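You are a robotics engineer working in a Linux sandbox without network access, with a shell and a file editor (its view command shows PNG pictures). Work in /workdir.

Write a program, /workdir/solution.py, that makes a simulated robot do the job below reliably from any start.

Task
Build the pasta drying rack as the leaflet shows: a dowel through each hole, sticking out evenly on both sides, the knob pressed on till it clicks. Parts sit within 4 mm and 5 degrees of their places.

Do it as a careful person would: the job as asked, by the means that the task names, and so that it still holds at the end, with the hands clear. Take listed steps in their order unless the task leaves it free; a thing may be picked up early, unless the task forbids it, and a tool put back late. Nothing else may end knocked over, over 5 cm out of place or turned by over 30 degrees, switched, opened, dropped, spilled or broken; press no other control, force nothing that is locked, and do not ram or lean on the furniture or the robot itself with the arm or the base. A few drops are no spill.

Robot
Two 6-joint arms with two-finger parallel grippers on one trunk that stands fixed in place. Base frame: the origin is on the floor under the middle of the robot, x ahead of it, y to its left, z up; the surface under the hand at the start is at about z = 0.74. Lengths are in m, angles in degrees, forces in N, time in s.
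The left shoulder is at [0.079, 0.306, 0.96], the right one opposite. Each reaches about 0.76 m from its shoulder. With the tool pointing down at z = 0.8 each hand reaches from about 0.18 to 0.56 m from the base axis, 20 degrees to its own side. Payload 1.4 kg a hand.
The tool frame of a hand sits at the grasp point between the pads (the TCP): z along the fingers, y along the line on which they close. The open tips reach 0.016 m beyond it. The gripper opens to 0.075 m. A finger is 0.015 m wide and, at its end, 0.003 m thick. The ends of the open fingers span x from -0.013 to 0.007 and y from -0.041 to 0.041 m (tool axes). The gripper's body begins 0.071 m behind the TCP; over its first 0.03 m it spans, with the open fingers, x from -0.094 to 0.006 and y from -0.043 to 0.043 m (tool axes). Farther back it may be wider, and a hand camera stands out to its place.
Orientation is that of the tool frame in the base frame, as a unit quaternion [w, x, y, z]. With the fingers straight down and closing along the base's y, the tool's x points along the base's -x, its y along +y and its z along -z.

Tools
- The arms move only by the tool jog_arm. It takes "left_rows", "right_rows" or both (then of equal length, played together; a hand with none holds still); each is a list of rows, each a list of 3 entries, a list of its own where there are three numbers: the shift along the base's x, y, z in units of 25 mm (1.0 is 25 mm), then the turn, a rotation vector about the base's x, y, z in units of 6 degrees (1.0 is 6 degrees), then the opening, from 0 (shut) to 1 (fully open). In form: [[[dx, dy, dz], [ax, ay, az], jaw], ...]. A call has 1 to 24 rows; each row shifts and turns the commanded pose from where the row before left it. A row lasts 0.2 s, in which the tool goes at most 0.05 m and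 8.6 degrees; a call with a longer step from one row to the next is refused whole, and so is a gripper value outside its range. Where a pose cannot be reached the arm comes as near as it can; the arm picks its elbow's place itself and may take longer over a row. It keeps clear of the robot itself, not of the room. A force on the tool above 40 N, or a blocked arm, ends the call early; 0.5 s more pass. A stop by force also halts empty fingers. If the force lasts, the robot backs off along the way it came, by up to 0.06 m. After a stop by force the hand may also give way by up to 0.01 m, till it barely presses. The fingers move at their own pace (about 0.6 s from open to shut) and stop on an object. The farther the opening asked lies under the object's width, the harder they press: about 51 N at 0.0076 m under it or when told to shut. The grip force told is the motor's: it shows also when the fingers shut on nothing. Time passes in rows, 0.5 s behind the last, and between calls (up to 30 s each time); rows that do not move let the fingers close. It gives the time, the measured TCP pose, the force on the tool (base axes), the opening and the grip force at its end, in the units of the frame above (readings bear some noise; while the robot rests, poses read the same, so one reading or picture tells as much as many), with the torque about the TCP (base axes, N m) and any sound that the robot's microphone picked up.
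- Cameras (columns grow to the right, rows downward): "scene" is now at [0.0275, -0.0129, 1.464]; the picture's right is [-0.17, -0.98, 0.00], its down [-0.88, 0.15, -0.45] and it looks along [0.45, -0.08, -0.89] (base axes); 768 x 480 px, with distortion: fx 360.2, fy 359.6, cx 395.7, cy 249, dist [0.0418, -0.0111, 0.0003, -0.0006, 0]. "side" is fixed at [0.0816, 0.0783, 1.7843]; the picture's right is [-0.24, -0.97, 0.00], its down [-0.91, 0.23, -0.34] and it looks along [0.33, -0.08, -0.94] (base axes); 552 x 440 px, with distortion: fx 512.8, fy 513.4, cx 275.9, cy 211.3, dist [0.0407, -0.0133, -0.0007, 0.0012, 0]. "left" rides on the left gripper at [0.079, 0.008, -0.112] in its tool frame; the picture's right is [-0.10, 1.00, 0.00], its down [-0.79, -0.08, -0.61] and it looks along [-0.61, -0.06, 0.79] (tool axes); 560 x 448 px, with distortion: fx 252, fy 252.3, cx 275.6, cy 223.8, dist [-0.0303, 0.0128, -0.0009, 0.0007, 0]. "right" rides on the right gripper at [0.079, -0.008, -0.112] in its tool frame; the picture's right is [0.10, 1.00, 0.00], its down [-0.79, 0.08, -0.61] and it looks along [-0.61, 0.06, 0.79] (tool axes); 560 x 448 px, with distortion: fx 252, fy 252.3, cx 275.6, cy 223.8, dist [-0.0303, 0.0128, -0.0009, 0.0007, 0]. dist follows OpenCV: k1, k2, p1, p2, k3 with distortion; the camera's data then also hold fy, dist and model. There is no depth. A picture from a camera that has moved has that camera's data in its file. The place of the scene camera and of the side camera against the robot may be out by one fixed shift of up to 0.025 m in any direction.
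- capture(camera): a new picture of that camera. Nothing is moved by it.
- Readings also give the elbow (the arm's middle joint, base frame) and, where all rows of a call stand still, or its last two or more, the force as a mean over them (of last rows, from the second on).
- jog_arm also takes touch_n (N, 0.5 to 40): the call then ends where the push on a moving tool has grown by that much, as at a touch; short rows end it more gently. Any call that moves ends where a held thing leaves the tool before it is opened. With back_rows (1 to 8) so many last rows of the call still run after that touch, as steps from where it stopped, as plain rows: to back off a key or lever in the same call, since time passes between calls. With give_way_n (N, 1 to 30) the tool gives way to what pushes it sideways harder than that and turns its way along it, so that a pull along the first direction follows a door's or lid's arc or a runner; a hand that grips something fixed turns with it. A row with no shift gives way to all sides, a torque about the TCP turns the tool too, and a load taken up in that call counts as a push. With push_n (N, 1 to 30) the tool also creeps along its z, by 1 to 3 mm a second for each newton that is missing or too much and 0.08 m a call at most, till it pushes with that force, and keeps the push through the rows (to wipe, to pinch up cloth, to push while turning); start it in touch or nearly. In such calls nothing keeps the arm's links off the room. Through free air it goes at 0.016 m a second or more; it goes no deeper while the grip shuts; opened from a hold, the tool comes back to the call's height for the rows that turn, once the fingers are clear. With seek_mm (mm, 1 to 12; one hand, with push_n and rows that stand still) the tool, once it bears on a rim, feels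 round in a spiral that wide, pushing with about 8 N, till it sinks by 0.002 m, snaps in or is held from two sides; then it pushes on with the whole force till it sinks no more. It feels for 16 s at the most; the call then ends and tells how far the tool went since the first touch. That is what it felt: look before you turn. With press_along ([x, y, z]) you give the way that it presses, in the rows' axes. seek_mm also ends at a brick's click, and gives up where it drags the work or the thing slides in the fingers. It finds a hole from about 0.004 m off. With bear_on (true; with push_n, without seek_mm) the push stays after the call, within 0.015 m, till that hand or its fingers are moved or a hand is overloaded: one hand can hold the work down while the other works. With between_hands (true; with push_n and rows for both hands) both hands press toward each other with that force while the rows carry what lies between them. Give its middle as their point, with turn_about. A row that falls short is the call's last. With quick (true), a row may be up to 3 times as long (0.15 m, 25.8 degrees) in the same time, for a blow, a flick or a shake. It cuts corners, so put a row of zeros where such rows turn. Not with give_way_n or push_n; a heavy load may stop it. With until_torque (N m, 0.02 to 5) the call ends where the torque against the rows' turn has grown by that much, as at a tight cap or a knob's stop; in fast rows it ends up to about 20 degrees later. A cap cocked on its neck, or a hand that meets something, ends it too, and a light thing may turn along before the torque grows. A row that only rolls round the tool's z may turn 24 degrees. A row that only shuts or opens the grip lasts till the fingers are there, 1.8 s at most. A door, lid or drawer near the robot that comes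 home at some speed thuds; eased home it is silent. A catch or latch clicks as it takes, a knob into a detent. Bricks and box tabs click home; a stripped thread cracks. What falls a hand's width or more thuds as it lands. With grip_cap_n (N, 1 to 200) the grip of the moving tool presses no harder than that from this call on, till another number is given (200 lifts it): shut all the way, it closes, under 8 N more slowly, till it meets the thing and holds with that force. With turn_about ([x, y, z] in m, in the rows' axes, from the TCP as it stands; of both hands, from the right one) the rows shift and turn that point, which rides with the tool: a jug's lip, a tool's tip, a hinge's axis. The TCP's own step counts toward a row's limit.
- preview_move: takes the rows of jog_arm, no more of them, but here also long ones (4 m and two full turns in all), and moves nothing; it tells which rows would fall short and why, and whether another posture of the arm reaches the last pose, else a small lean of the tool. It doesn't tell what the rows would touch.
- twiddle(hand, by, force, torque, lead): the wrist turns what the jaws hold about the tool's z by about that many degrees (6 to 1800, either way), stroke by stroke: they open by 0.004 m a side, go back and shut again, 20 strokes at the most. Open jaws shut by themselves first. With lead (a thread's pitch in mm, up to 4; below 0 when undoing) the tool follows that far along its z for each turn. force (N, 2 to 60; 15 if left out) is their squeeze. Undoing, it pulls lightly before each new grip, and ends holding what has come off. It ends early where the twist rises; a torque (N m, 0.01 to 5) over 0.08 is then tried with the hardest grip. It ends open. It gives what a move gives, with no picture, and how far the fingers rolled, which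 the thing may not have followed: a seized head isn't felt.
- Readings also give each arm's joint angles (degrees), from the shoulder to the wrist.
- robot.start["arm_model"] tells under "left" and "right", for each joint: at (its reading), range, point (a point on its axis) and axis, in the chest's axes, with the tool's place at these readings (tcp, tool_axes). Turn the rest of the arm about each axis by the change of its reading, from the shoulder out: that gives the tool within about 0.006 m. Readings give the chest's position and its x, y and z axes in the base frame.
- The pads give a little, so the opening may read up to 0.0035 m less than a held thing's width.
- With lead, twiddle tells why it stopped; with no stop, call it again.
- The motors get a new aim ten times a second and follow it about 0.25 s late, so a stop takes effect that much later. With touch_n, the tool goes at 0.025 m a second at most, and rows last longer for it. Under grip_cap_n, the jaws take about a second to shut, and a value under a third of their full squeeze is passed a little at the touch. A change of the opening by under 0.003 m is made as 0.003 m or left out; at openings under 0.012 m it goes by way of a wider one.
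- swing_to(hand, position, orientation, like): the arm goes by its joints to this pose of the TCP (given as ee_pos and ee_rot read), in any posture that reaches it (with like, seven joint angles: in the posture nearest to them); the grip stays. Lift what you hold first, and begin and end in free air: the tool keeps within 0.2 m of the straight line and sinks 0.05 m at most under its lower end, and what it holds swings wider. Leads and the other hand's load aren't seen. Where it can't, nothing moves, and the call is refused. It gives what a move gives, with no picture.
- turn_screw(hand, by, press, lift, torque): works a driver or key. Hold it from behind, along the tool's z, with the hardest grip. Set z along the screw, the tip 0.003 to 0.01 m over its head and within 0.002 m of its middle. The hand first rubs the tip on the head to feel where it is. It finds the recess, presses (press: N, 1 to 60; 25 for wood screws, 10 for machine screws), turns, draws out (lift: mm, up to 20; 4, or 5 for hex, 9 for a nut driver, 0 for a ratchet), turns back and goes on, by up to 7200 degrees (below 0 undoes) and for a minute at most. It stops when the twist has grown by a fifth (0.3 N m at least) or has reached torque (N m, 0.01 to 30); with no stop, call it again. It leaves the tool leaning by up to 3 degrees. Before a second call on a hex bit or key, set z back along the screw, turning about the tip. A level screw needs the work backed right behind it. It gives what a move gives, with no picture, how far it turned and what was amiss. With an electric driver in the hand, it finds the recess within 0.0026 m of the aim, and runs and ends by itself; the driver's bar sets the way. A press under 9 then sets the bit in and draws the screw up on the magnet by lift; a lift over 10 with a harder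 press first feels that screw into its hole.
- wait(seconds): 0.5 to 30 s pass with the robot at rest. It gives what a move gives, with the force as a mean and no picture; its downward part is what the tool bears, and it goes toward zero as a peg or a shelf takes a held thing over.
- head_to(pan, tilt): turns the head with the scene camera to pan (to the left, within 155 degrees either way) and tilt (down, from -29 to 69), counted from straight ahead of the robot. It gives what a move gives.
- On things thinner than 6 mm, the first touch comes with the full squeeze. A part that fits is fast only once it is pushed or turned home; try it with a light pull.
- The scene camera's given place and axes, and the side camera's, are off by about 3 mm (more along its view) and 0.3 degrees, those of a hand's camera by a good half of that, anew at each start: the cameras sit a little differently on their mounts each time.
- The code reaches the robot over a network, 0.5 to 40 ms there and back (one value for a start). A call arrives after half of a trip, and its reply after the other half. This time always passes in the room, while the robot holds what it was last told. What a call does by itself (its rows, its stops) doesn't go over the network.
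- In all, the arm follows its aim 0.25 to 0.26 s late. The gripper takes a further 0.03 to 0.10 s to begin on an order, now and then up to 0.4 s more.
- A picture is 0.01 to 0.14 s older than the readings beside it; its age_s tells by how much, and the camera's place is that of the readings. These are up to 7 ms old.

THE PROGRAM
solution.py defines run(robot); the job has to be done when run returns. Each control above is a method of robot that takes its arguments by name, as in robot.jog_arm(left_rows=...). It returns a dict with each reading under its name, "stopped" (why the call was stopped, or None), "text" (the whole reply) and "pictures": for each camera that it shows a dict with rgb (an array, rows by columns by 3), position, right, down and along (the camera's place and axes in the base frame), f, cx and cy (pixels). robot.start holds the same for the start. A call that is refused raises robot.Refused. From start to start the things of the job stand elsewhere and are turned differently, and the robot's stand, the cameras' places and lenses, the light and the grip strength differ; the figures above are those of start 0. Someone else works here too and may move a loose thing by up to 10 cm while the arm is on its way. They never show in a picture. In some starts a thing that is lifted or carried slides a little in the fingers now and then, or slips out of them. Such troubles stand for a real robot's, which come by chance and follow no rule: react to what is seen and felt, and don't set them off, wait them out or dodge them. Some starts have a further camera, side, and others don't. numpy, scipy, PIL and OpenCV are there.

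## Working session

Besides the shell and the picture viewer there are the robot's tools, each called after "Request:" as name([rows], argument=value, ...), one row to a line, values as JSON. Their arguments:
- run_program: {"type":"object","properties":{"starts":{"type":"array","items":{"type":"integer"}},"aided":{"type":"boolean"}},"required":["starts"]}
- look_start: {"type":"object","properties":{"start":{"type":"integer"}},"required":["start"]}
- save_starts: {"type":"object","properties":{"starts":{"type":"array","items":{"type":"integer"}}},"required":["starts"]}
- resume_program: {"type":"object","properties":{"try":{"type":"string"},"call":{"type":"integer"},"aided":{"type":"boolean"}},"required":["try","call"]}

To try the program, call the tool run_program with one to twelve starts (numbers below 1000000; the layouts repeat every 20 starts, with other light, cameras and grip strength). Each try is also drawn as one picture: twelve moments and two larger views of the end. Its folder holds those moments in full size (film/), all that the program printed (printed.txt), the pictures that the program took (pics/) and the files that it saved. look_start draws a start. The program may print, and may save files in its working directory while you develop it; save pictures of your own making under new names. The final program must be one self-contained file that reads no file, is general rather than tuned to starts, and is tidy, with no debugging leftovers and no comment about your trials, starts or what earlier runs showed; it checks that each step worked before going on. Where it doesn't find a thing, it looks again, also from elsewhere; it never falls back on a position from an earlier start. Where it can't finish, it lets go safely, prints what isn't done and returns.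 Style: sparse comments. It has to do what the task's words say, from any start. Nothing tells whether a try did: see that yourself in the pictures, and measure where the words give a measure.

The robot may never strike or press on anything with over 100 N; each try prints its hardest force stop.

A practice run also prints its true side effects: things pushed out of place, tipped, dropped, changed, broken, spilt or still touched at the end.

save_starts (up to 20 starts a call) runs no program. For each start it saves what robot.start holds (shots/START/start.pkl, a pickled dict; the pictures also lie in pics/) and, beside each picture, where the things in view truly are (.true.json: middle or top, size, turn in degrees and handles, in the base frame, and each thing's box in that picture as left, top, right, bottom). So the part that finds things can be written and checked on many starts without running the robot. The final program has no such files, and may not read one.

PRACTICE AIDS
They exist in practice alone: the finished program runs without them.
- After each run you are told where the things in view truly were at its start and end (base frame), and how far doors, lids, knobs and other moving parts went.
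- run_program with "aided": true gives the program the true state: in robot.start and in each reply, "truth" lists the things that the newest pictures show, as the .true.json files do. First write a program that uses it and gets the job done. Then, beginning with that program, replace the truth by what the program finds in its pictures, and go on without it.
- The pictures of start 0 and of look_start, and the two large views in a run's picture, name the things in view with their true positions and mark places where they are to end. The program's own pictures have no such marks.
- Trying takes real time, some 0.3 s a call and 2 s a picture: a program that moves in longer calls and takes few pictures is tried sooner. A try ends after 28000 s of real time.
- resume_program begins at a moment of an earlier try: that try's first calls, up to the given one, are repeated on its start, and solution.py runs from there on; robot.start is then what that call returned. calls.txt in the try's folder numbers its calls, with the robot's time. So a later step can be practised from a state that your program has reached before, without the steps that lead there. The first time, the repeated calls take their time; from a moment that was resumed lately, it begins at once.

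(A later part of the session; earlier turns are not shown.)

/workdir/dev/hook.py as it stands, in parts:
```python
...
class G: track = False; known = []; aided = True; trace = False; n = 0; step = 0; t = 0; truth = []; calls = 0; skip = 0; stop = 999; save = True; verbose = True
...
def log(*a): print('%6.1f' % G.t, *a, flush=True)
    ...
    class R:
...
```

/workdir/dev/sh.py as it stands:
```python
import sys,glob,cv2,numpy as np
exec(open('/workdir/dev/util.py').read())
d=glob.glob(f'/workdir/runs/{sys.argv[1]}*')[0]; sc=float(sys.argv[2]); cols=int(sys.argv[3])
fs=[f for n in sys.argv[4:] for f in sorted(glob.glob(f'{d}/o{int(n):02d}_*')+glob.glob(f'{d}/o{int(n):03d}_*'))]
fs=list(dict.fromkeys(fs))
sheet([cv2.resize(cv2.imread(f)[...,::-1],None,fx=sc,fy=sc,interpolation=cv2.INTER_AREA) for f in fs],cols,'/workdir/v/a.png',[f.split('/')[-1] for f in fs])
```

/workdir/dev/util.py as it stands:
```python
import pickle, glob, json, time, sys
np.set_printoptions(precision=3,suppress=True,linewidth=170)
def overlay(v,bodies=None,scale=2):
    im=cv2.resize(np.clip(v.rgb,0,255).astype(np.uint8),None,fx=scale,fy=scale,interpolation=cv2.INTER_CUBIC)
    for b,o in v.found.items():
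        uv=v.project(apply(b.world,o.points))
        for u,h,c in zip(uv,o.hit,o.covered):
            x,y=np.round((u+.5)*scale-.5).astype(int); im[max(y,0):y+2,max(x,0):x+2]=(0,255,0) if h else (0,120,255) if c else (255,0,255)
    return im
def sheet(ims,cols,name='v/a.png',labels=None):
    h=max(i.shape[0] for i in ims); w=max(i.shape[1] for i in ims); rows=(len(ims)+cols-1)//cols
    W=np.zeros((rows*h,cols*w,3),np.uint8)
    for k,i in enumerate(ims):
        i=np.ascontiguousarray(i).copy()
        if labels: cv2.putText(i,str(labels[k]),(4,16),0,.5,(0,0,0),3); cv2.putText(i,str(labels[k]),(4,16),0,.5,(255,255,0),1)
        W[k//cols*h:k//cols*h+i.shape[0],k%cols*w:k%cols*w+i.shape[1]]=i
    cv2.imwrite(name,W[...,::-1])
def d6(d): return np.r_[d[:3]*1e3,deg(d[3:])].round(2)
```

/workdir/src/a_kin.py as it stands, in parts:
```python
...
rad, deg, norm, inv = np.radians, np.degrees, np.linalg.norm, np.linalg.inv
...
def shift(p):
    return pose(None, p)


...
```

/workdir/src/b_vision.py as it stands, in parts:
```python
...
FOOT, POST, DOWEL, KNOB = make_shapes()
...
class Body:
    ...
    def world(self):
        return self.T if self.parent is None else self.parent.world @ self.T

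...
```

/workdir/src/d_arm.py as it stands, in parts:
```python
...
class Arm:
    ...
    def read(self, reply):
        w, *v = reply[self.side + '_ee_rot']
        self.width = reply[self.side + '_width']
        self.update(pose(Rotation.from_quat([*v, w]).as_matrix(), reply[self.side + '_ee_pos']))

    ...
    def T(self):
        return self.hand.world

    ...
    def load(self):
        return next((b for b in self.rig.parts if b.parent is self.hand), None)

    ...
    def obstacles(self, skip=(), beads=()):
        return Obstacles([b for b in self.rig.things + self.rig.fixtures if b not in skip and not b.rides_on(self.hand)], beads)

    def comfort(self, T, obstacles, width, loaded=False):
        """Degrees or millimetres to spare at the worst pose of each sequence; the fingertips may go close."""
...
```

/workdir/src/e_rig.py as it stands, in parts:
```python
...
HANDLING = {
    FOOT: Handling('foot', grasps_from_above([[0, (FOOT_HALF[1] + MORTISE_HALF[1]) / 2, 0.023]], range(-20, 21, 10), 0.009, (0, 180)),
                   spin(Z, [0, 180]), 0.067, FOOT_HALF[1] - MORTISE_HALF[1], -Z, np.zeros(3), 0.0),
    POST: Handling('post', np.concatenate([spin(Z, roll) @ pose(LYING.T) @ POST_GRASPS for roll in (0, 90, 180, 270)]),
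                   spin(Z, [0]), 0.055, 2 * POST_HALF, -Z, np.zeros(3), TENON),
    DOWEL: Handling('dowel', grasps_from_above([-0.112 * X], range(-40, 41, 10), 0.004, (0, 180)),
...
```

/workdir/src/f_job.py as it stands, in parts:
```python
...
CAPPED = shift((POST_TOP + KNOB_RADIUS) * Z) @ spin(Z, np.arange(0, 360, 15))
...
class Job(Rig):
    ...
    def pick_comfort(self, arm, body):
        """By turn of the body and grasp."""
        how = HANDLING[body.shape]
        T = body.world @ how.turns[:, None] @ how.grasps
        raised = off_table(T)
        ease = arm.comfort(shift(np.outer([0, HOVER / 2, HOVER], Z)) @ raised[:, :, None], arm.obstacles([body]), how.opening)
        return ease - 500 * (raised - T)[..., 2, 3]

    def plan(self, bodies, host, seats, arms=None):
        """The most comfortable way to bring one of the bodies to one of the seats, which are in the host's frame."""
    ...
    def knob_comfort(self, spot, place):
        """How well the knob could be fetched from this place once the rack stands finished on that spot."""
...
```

View /workdir/v/b.png

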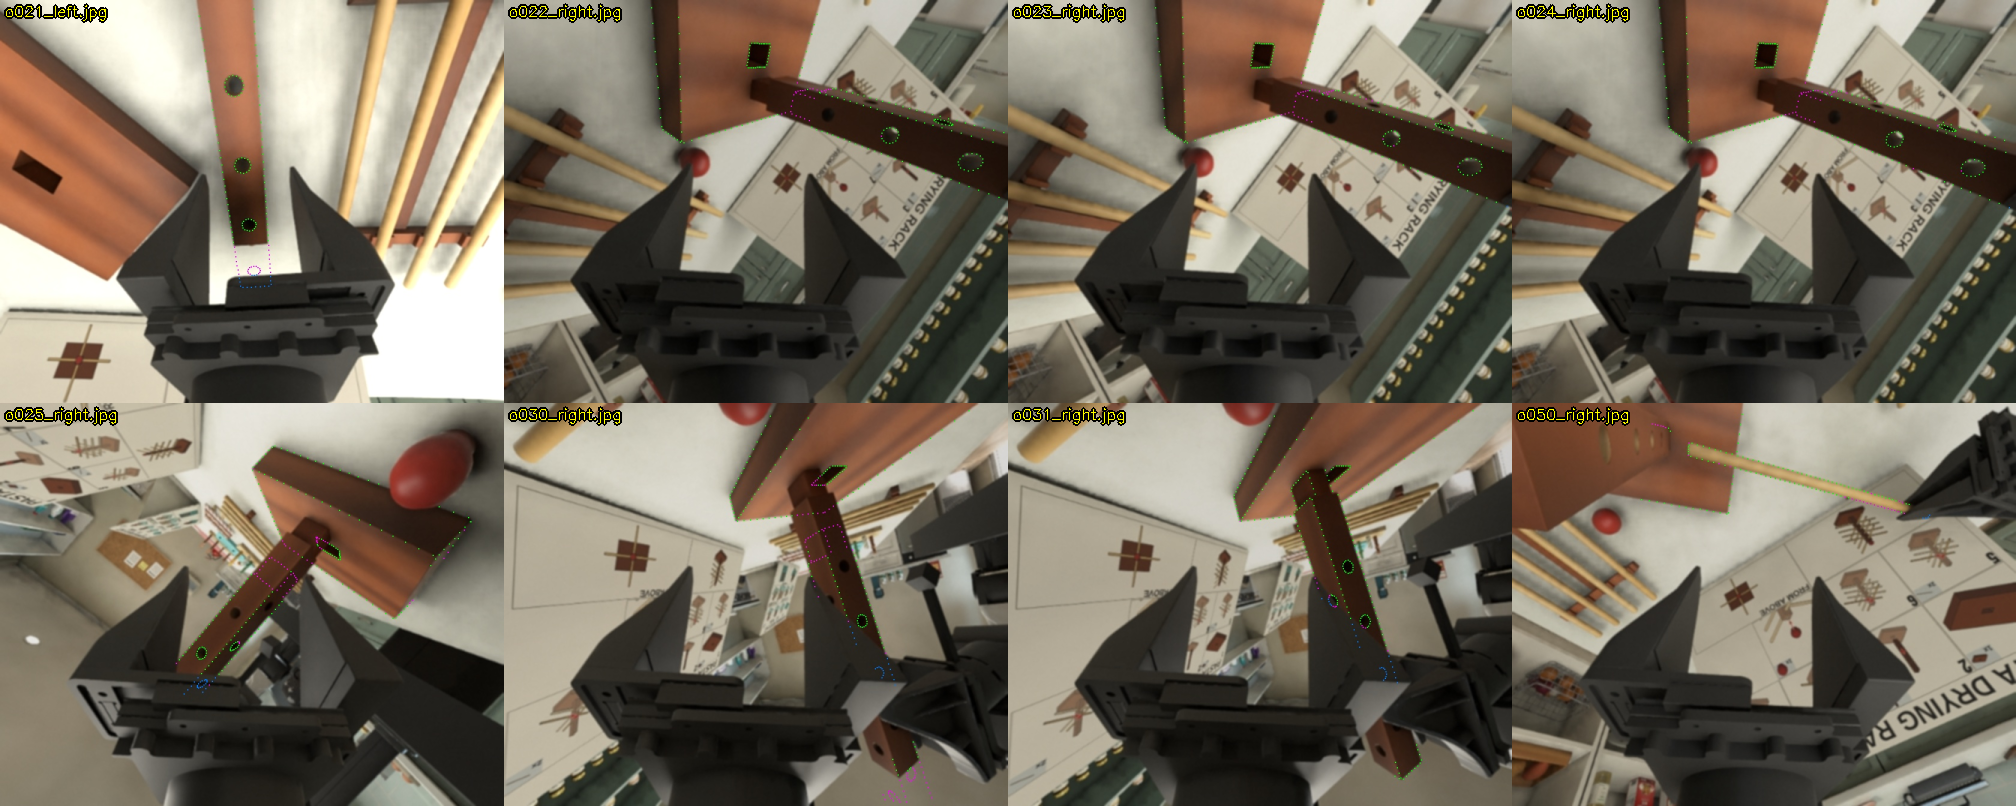

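View /workdir/v/a.png

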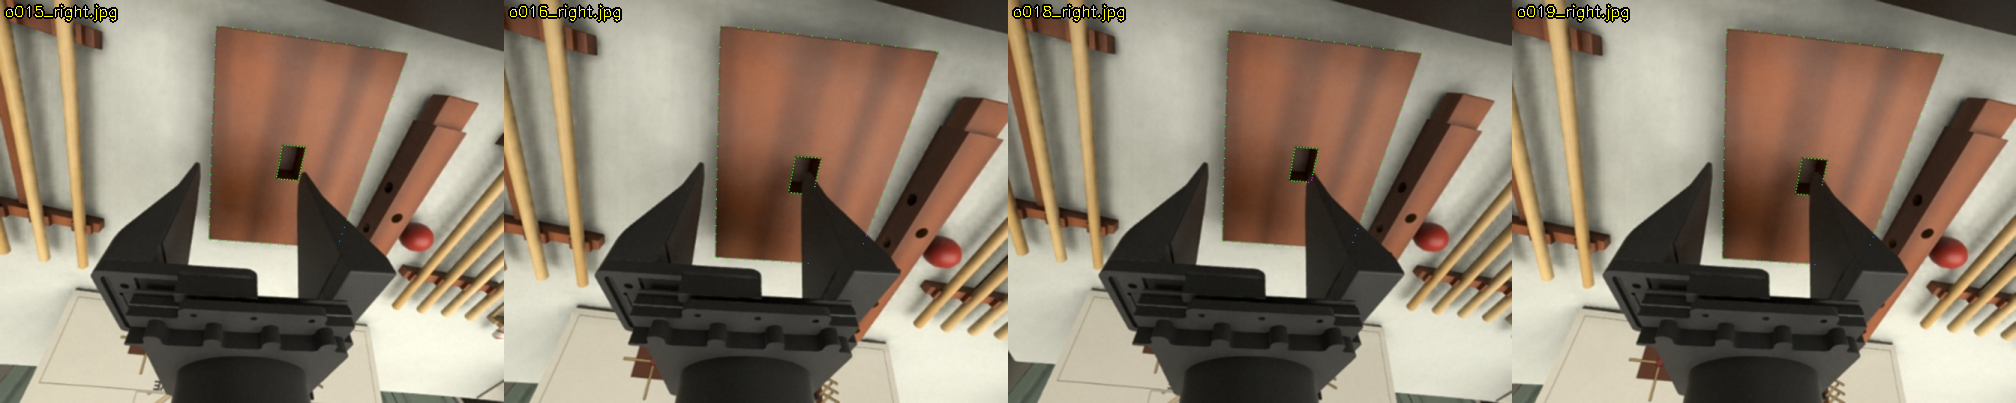

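```bash
cd /workdir; python - <<'E'
import json,glob
f=sorted(glob.glob('shots/1/pics/*scene.true.json')+glob.glob('shots/1/*scene.true.json'))[0]
t=json.load(open(f)); t=t if isinstance(t,list) else t.get('things',t)
for o in t:
    if o['name'] in('red knob','rack post','dowel rest'): print({k:v for k,v in o.items() if k!='box'})
E
ls runs/030_start2/o20* runs/030_start2/o21*|xargs -n1 basename | tr '\n' ' '; python dev/sh.py 030_start2 0.8 3 197 198 199 200 213 214
```

```text
{'name': 'rack post', 'centre': [0.339, 0.059, 0.754], 'size': [0.028, 0.028, 0.282], 'yaw': -86.0, 'tilt': 90, 'foot_top_z': [0.74, 0.768]}
{'name': 'red knob', 'centre': [0.249, -0.128, 0.756], 'size': [0.032, 0.032, 0.032], 'yaw': -98.0, 'tilt': 0, 'foot_top_z': [0.74, 0.772]}
{'name': 'dowel rest', 'centre': [0.333, 0.188, 0.748], 'size': [0.15, 0.182, 0.017], 'yaw': -90.0, 'tilt': 0, 'foot_top_z': [0.74, 0.757]}
{'name': 'dowel rest', 'centre': [0.352, -0.304, 0.748], 'size': [0.15, 0.182, 0.017], 'yaw': -91.0, 'tilt': 0, 'foot_top_z': [0.74, 0.757]}
o200_right.jpg o201_left.jpg o202_right.jpg o203_left.jpg o204_right.jpg o205_left.jpg o206_right.jpg o207_left.jpg o208_right.jpg o209_left.jpg o210_right.jpg o211_left.jpg o212_right.jpg o213_left.jpg o214_right.jpg o215_left.jpg o216_right.jpg o217_scene.jpg 
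```

View /workdir/v/a.png

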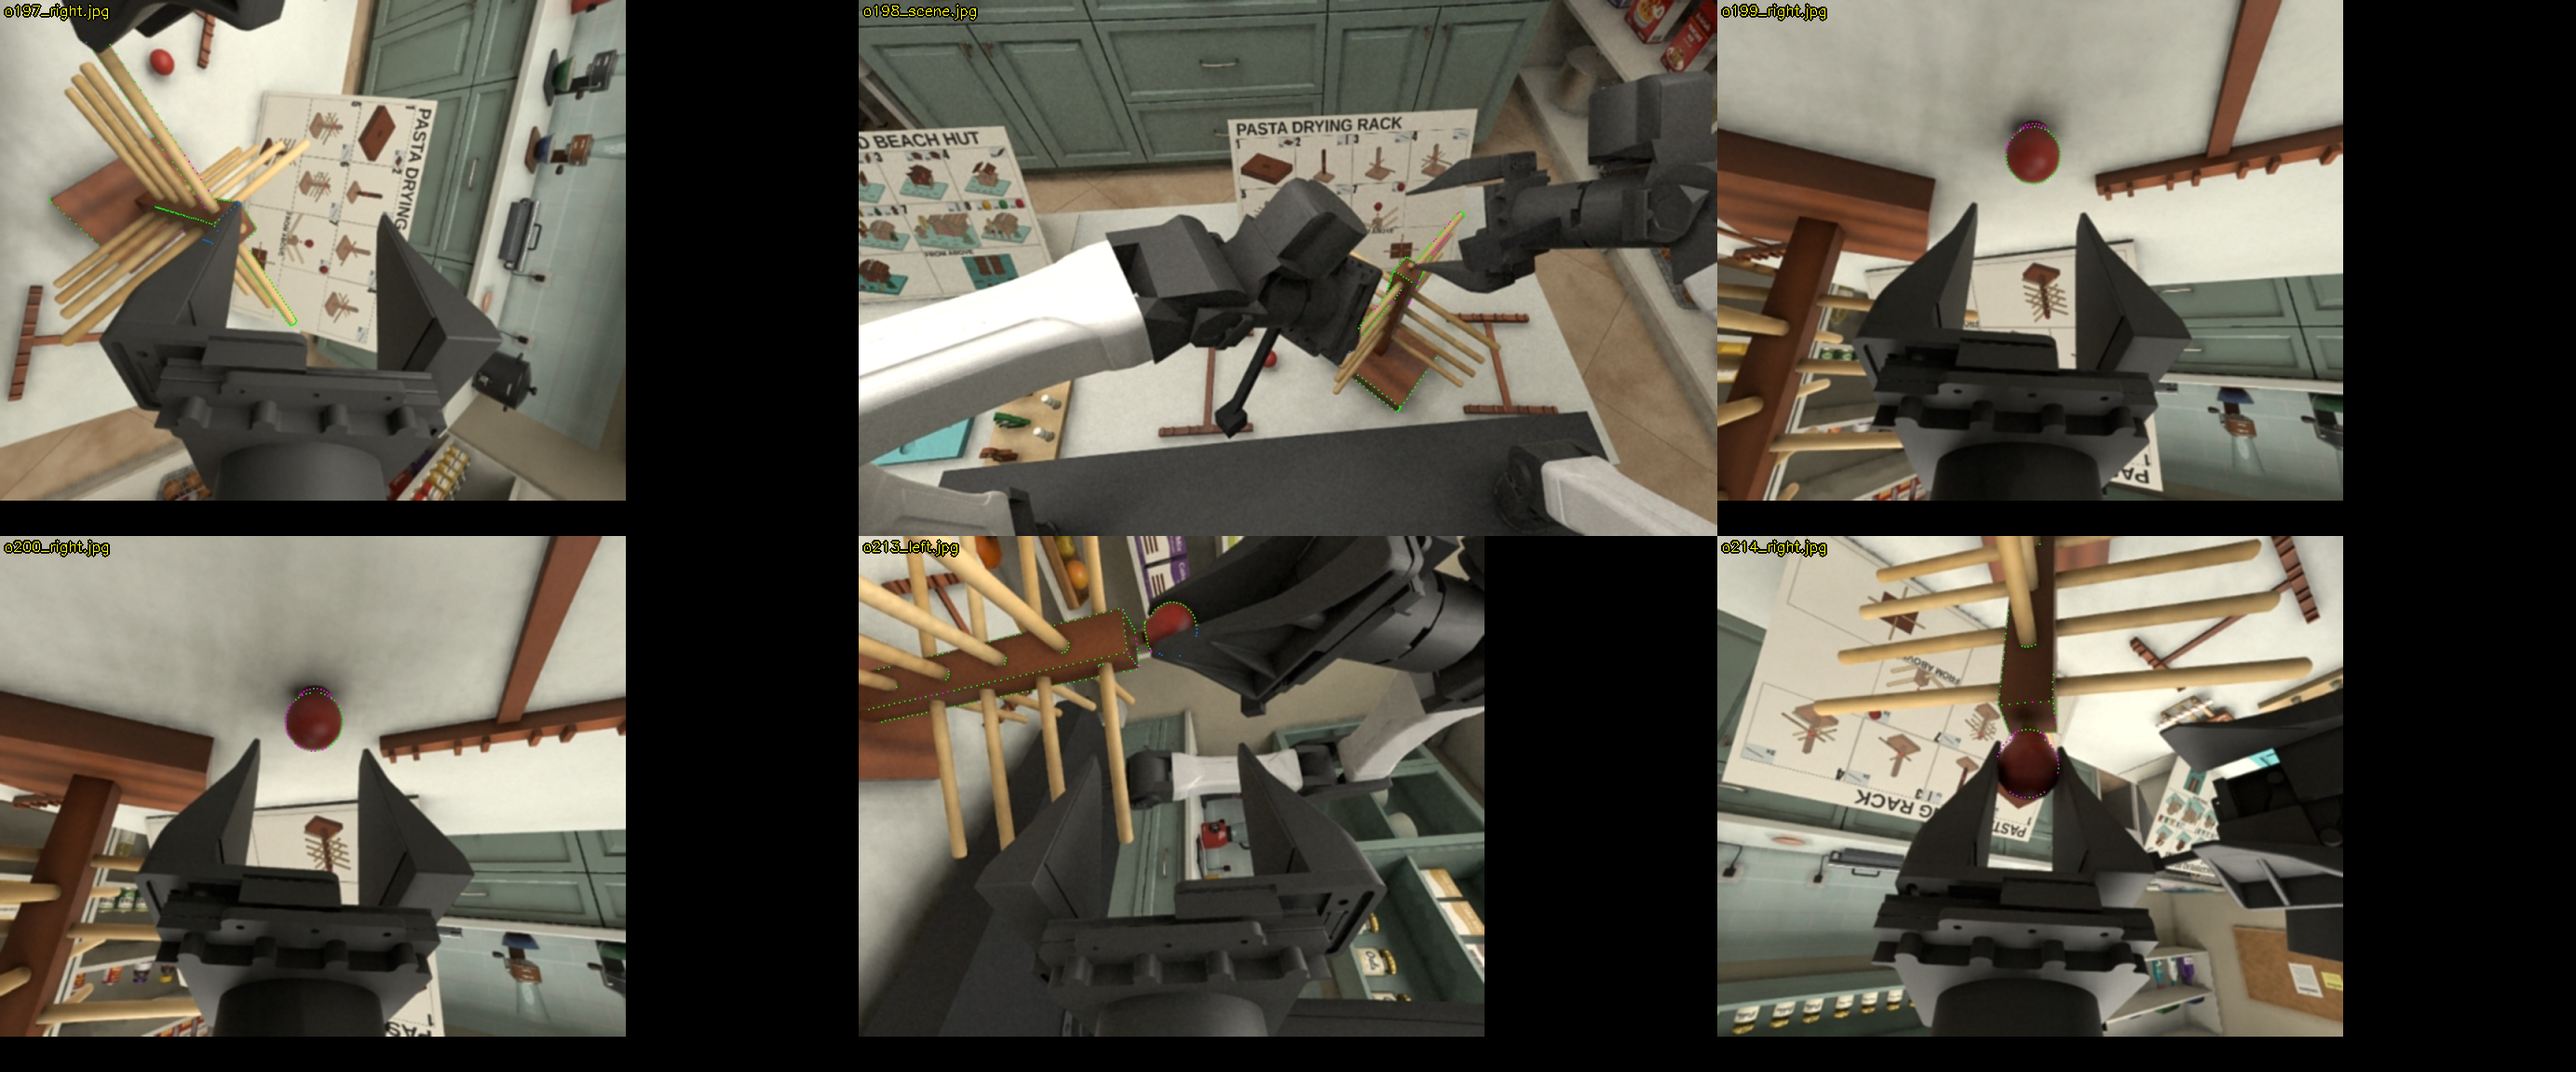

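```bash
cd /workdir; ls runs/030_start1/pics | sed -n '1,6p;60,70p' | tr '\n' ' '; cat > dev/zoomknob.py <<'E'
import cv2, json, glob, numpy as np, sys
sys.path.insert(0,'/workdir')
fs=sorted(f for f in glob.glob('/workdir/runs/030_start[12]/pics/*.png') if 'scene' not in f and 'side' not in f)
best=[]
for f in fs:
    im=cv2.imread(f).astype(float); l=np.log(im+4); a=l[...,2]-l[...,1]; b=l[...,1]-l[...,0]
    m=((a-1.2*b)>0.35).astype(np.uint8); n,lab,st,c=cv2.connectedComponentsWithStats(m)
    if n<2: continue
    k=1+st[1:,4].argmax()
    if st[k,4]>900 and 0.6<st[k,4]/(st[k,2]*st[k,3]): best.append((f,c[k],st[k,4]))
out=[]
for f,c,a in best:
    j=json.load(open(f[:-4]+'.json')); im=cv2.imread(f)
    K=np.array([[j['f'],0,j['cx']],[0,j.get('fy',j['f']),j['cy']],[0,0,1]]); R=np.c_[j['right'],j['down'],j['along']]
    n=cv2.undistortPoints(c.reshape(1,1,2),K,np.array(j['dist']))[0,0]; z=R@np.r_[n,1]; z/=np.linalg.norm(z)
    if z[2]<-0.62: continue
    x=np.cross(z,[0,0,1]); x/=np.linalg.norm(x); y=np.cross(z,x); V=np.c_[x,y,z]
    F=900; K2=np.array([[F,0,160],[0,F,160],[0,0,1]])
    m1,m2=cv2.initUndistortRectifyMap(K,np.array(j['dist']),V.T@R,K2,(320,320),cv2.CV_32FC1)
    o=cv2.remap(im,m1,m2,cv2.INTER_CUBIC); o=(255*(o/255.)**0.6).astype(np.uint8)
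    cv2.putText(o,'%s el%.0f'%(f[-14:-4],np.degrees(np.arcsin(-z[2]))),(3,15),0,0.5,(0,255,255)); out.append(o)
print(len(out)); out=out[::max(1,len(out)//10)][:10]
while len(out)%5: out.append(out[0]*0)
cv2.imwrite('/workdir/v/a.png',np.vstack([np.hstack(out[i:i+5]) for i in range(0,len(out),5)]))
E
python dev/zoomknob.py
```

```text
000_left.json 000_left.png 000_right.json 000_right.png 000_scene.json 000_scene.png 106_right.png 112_scene.json 112_scene.png 115_right.json 115_right.png 119_right.json 119_right.png 123_right.json 123_right.png 128_right.json 128_right.png 31
```

View /workdir/v/a.png

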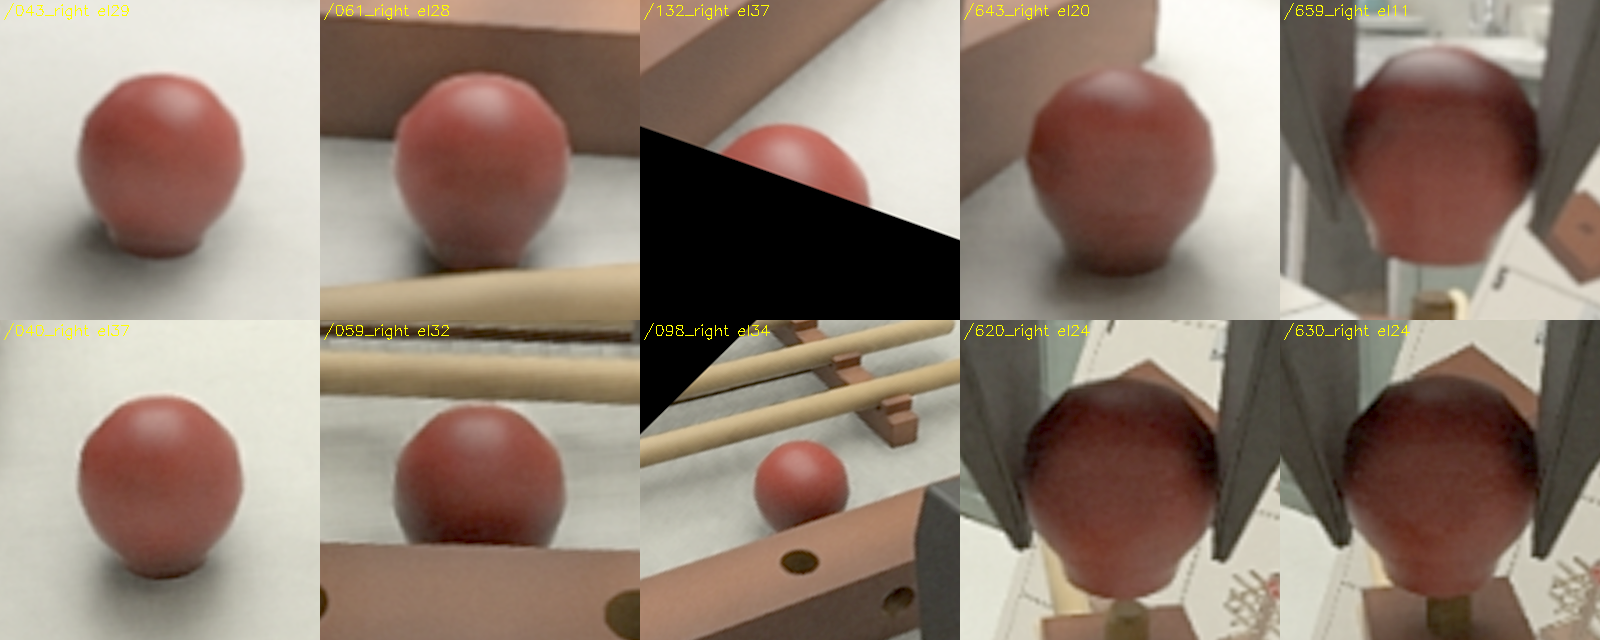

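```bash
cd /workdir; cat > dev/fitknob.py <<'E'
import cv2, json, glob, numpy as np
from scipy.optimize import least_squares
fs=sorted(f for f in glob.glob('/workdir/runs/030_start[1-4]/pics/*.png') if 'scene' not in f and 'side' not in f)
data=[]; A=np.arange(72)*np.pi/36; U=np.c_[np.cos(A),np.sin(A)]
for f in fs:
    im=cv2.imread(f); l=np.log(im+4.); a=l[...,2]-l[...,1]; b=l[...,1]-l[...,0]
    m=((a-1.2*b)>0.35).astype(np.uint8); n,lab,st,c=cv2.connectedComponentsWithStats(m)
    if n<2: continue
    k=1+st[1:,4].argmax(); c=c[k]
    if not(st[k,4]>900 and 0.6<st[k,4]/(st[k,2]*st[k,3])): continue
    j=json.load(open(f[:-4]+'.json'))
    K=np.array([[j['f'],0,j['cx']],[0,j.get('fy',j['f']),j['cy']],[0,0,1]]); R=np.c_[j['right'],j['down'],j['along']]
    n=cv2.undistortPoints(c.reshape(1,1,2),K,np.array(j['dist']))[0,0]; z=R@np.r_[n,1]; z/=np.linalg.norm(z)
    dist=(j['position'][2]-0.757)/-z[2]
    if not 0.08<dist<0.25: continue
    x=np.cross(z,[0,0,1]); x/=np.linalg.norm(x); y=np.cross(z,x); V=np.c_[x,y,z]
    F=900; K2=np.array([[F,0,160],[0,F,160],[0,0,1]])
    m1,m2=cv2.initUndistortRectifyMap(K,np.array(j['dist']),V.T@R,K2,(320,320),cv2.CV_32FC1)
    o=cv2.GaussianBlur(cv2.remap(im,m1,m2,cv2.INTER_CUBIC).astype(np.float32),(0,0),1.5)
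    r0=F*0.016/dist; s=np.arange(0.7*r0,1.35*r0,0.25); P=160+U[:,None]*s[:,None]
    g=cv2.remap(o,P.astype(np.float32),None,cv2.INTER_LINEAR); d=np.gradient(g[...,1],axis=1); kk=d.argmax(1)
    ok=(g[np.arange(72),np.minimum(kk+24,len(s)-1),1]>110)&(g[np.arange(72),np.maximum(kk-24,0),1]<90)
    if ok.sum()>45: data.append((np.arcsin(-z[2]),U[ok]*s[kk[ok]][:,None],F/dist/1000))
print(len(data),np.degrees([d[0] for d in data]).round())
Zs=np.array([0,3,6,9,12,15,18,21,24,27,30,32.])
def resid(p):
    r=p[:12]; out=[]; zz=np.linspace(0,32,65); rr=np.interp(zz,Zs,r)
    for i,(el,P,sc) in enumerate(data):
        Q=(P-p[12+3*i:14+3*i])/(sc*p[14+3*i]); dx=Q[:,:1]; dy=-Q[:,1:]-(zz-17)*np.cos(el)
        b=np.maximum(rr*np.sin(el),.3); e=np.hypot(dx/rr,dy/b); gr=np.hypot(dx/rr**2,dy/b**2)/e
        dd=(e-1)/gr; k=e.argmin(1); out.append(dd[np.arange(len(Q)),k]); out.append([(p[14+3*i]-1)*20])
    out.append(np.diff(r,2)*0.1)
    return np.concatenate(out)
p=np.r_[[9.2,10,12,14,15.5,16,16,15.3,14,11.5,7.5,2],np.tile([0,0,1.],len(data))]
s=least_squares(resid,p,loss='soft_l1',f_scale=0.2,max_nfev=40); print(np.c_[Zs,s.x[:12]].round(1).T, s.x[14::3].mean(), np.median(abs(s.fun)))
E
python dev/fitknob.py
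```

```text
18 [29. 24. 55. 37. 32. 72. 69. 69. 65. 60. 41. 35. 26. 26. 25. 26. 43. 40.]
[[ 0.   3.   6.   9.  12.  15.  18.  21.  24.  27.  30.  32. ]
 [ 8.8  8.5 10.9 13.2 14.4 15.4 15.6 15.3 14.6 12.6 10.3  6.6]] 0.9959052831794701 0.08305703815251468
```

```bash
cd /workdir; sed -i 's/Zs=np.array(\[0,3,6,9,12,15,18,21,24,27,30,32.\])/import sys; H=float(sys.argv[1]); Zs=np.array([0,3,6,9,12,15,18,21,24,27,30,H])/; s/zz=np.linspace(0,32,65)/zz=np.linspace(0,H,65)/; s/np.median(abs(s.fun)))/np.median(abs(s.fun)), s.cost)/' dev/fitknob.py; for h in 31 32 33 34 35; do python dev/fitknob.py $h | tail -1; done
```

```text
 [ 8.9  8.7 11.  13.3 14.5 15.4 15.6 15.3 14.5 12.4 10.1  4.5]] 0.9976530228638443 0.08285382149184745 8.210686602230469
 [ 8.8  8.5 10.9 13.2 14.4 15.4 15.6 15.3 14.6 12.6 10.3  6.6]] 0.9959052831794701 0.08305703815251468 8.221698164773532
 [ 8.9  8.7 11.  13.3 14.5 15.4 15.6 15.3 14.6 12.5 10.2  4.1]] 0.996423115817685 0.08144391827489007 8.20637789315229
 [ 8.9  8.6 11.  13.2 14.4 15.4 15.6 15.3 14.5 12.4 10.2  1.8]] 0.9977014590981982 0.0813024076568433 8.246228139595207
 [ 8.8  8.5 10.9 13.2 14.4 15.4 15.6 15.3 14.6 12.5 10.3  0. ]] 0.9970462141978117 0.08359179284084972 8.36983801933234
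```

```bash
cd /workdir; cat > dev/ck.py <<'E'
import glob, pickle, sys
exec(''.join(open(f).read() for f in sorted(glob.glob('/workdir/src/[a-f]_*.py'))))
np.set_printoptions(precision=2, suppress=True, linewidth=170)
class Up(pickle.Unpickler):
    def persistent_load(self, n): return None if n == 'robot' else globals()[n]
def load(run, n): return Up(open(f'/workdir/runs/{run}/ck{n}.pkl', 'rb')).load()[0]
E
cat > dev/an20.py <<'E'
exec(open('/workdir/dev/ck.py').read())
for run in ('030_start3','030_start1'):
  for n in (7,8,16):
    j=load(run,n)
    print(run,n,j.foot.place,j.knob.place,'pred %.1f'%j.knob_comfort(j.foot.T,j.knob.T), 'now %.1f'%j.plan([j.knob],j.post,CAPPED).comfort)
  for arm in j.arms:
    print(arm.side, j.pick_comfort(arm,j.knob).max(0).round(0))
    how=HANDLING[KNOB]; path=(j.post.world@CAPPED)[:,None]@shift(-np.outer(np.linspace(0,.03,5),how.way))
    print('  seat', np.array([arm.comfort(path@g,arm.obstacles([j.knob]),how.opening).max() for g in how.grasps]).round(0))
E
python dev/an20.py
```

```text
030_start3 7 [ 0.32 -0.07  0.74] [ 0.45 -0.07  0.76] pred 6.2 now 17.9
030_start3 8 [ 0.32 -0.07  0.74] [ 0.45 -0.07  0.76] pred 6.2 now 17.9
030_start3 16 [ 0.32 -0.07  0.74] [ 0.45 -0.07  0.76] pred 3.6 now -99.0
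left [ -6. -20.  -4.  -7.  -7.  -2.  -5.  -3.]
  seat [-22. -20. -20.  -3.  12.  18.  18.  18.]
right [-0. -1. -0. -0. -1. -2. -5. -8.]
  seat [-12.  -6.   8.  14.  18.  18.  18.  18.]
030_start1 7 [ 0.35 -0.1   0.74] [ 0.38 -0.22  0.76] pred 11.8 now 17.7
030_start1 8 [ 0.35 -0.1   0.74] [ 0.38 -0.22  0.76] pred 11.8 now 17.7
030_start1 16 [ 0.34 -0.12  0.74] [ 0.38 -0.22  0.76] pred 0.3 now 0.3
left [-20. -20. -20. -20.  -3. -20.  -3. -20.]
  seat [-23. -20. -20. -20. -20.   1.  15.  18.]
right [-1. -3. -9. -0. -1. -1. -0.  0.]
  seat [-13.  -6.   8.  13.  18.  18.  18.  18.]
```

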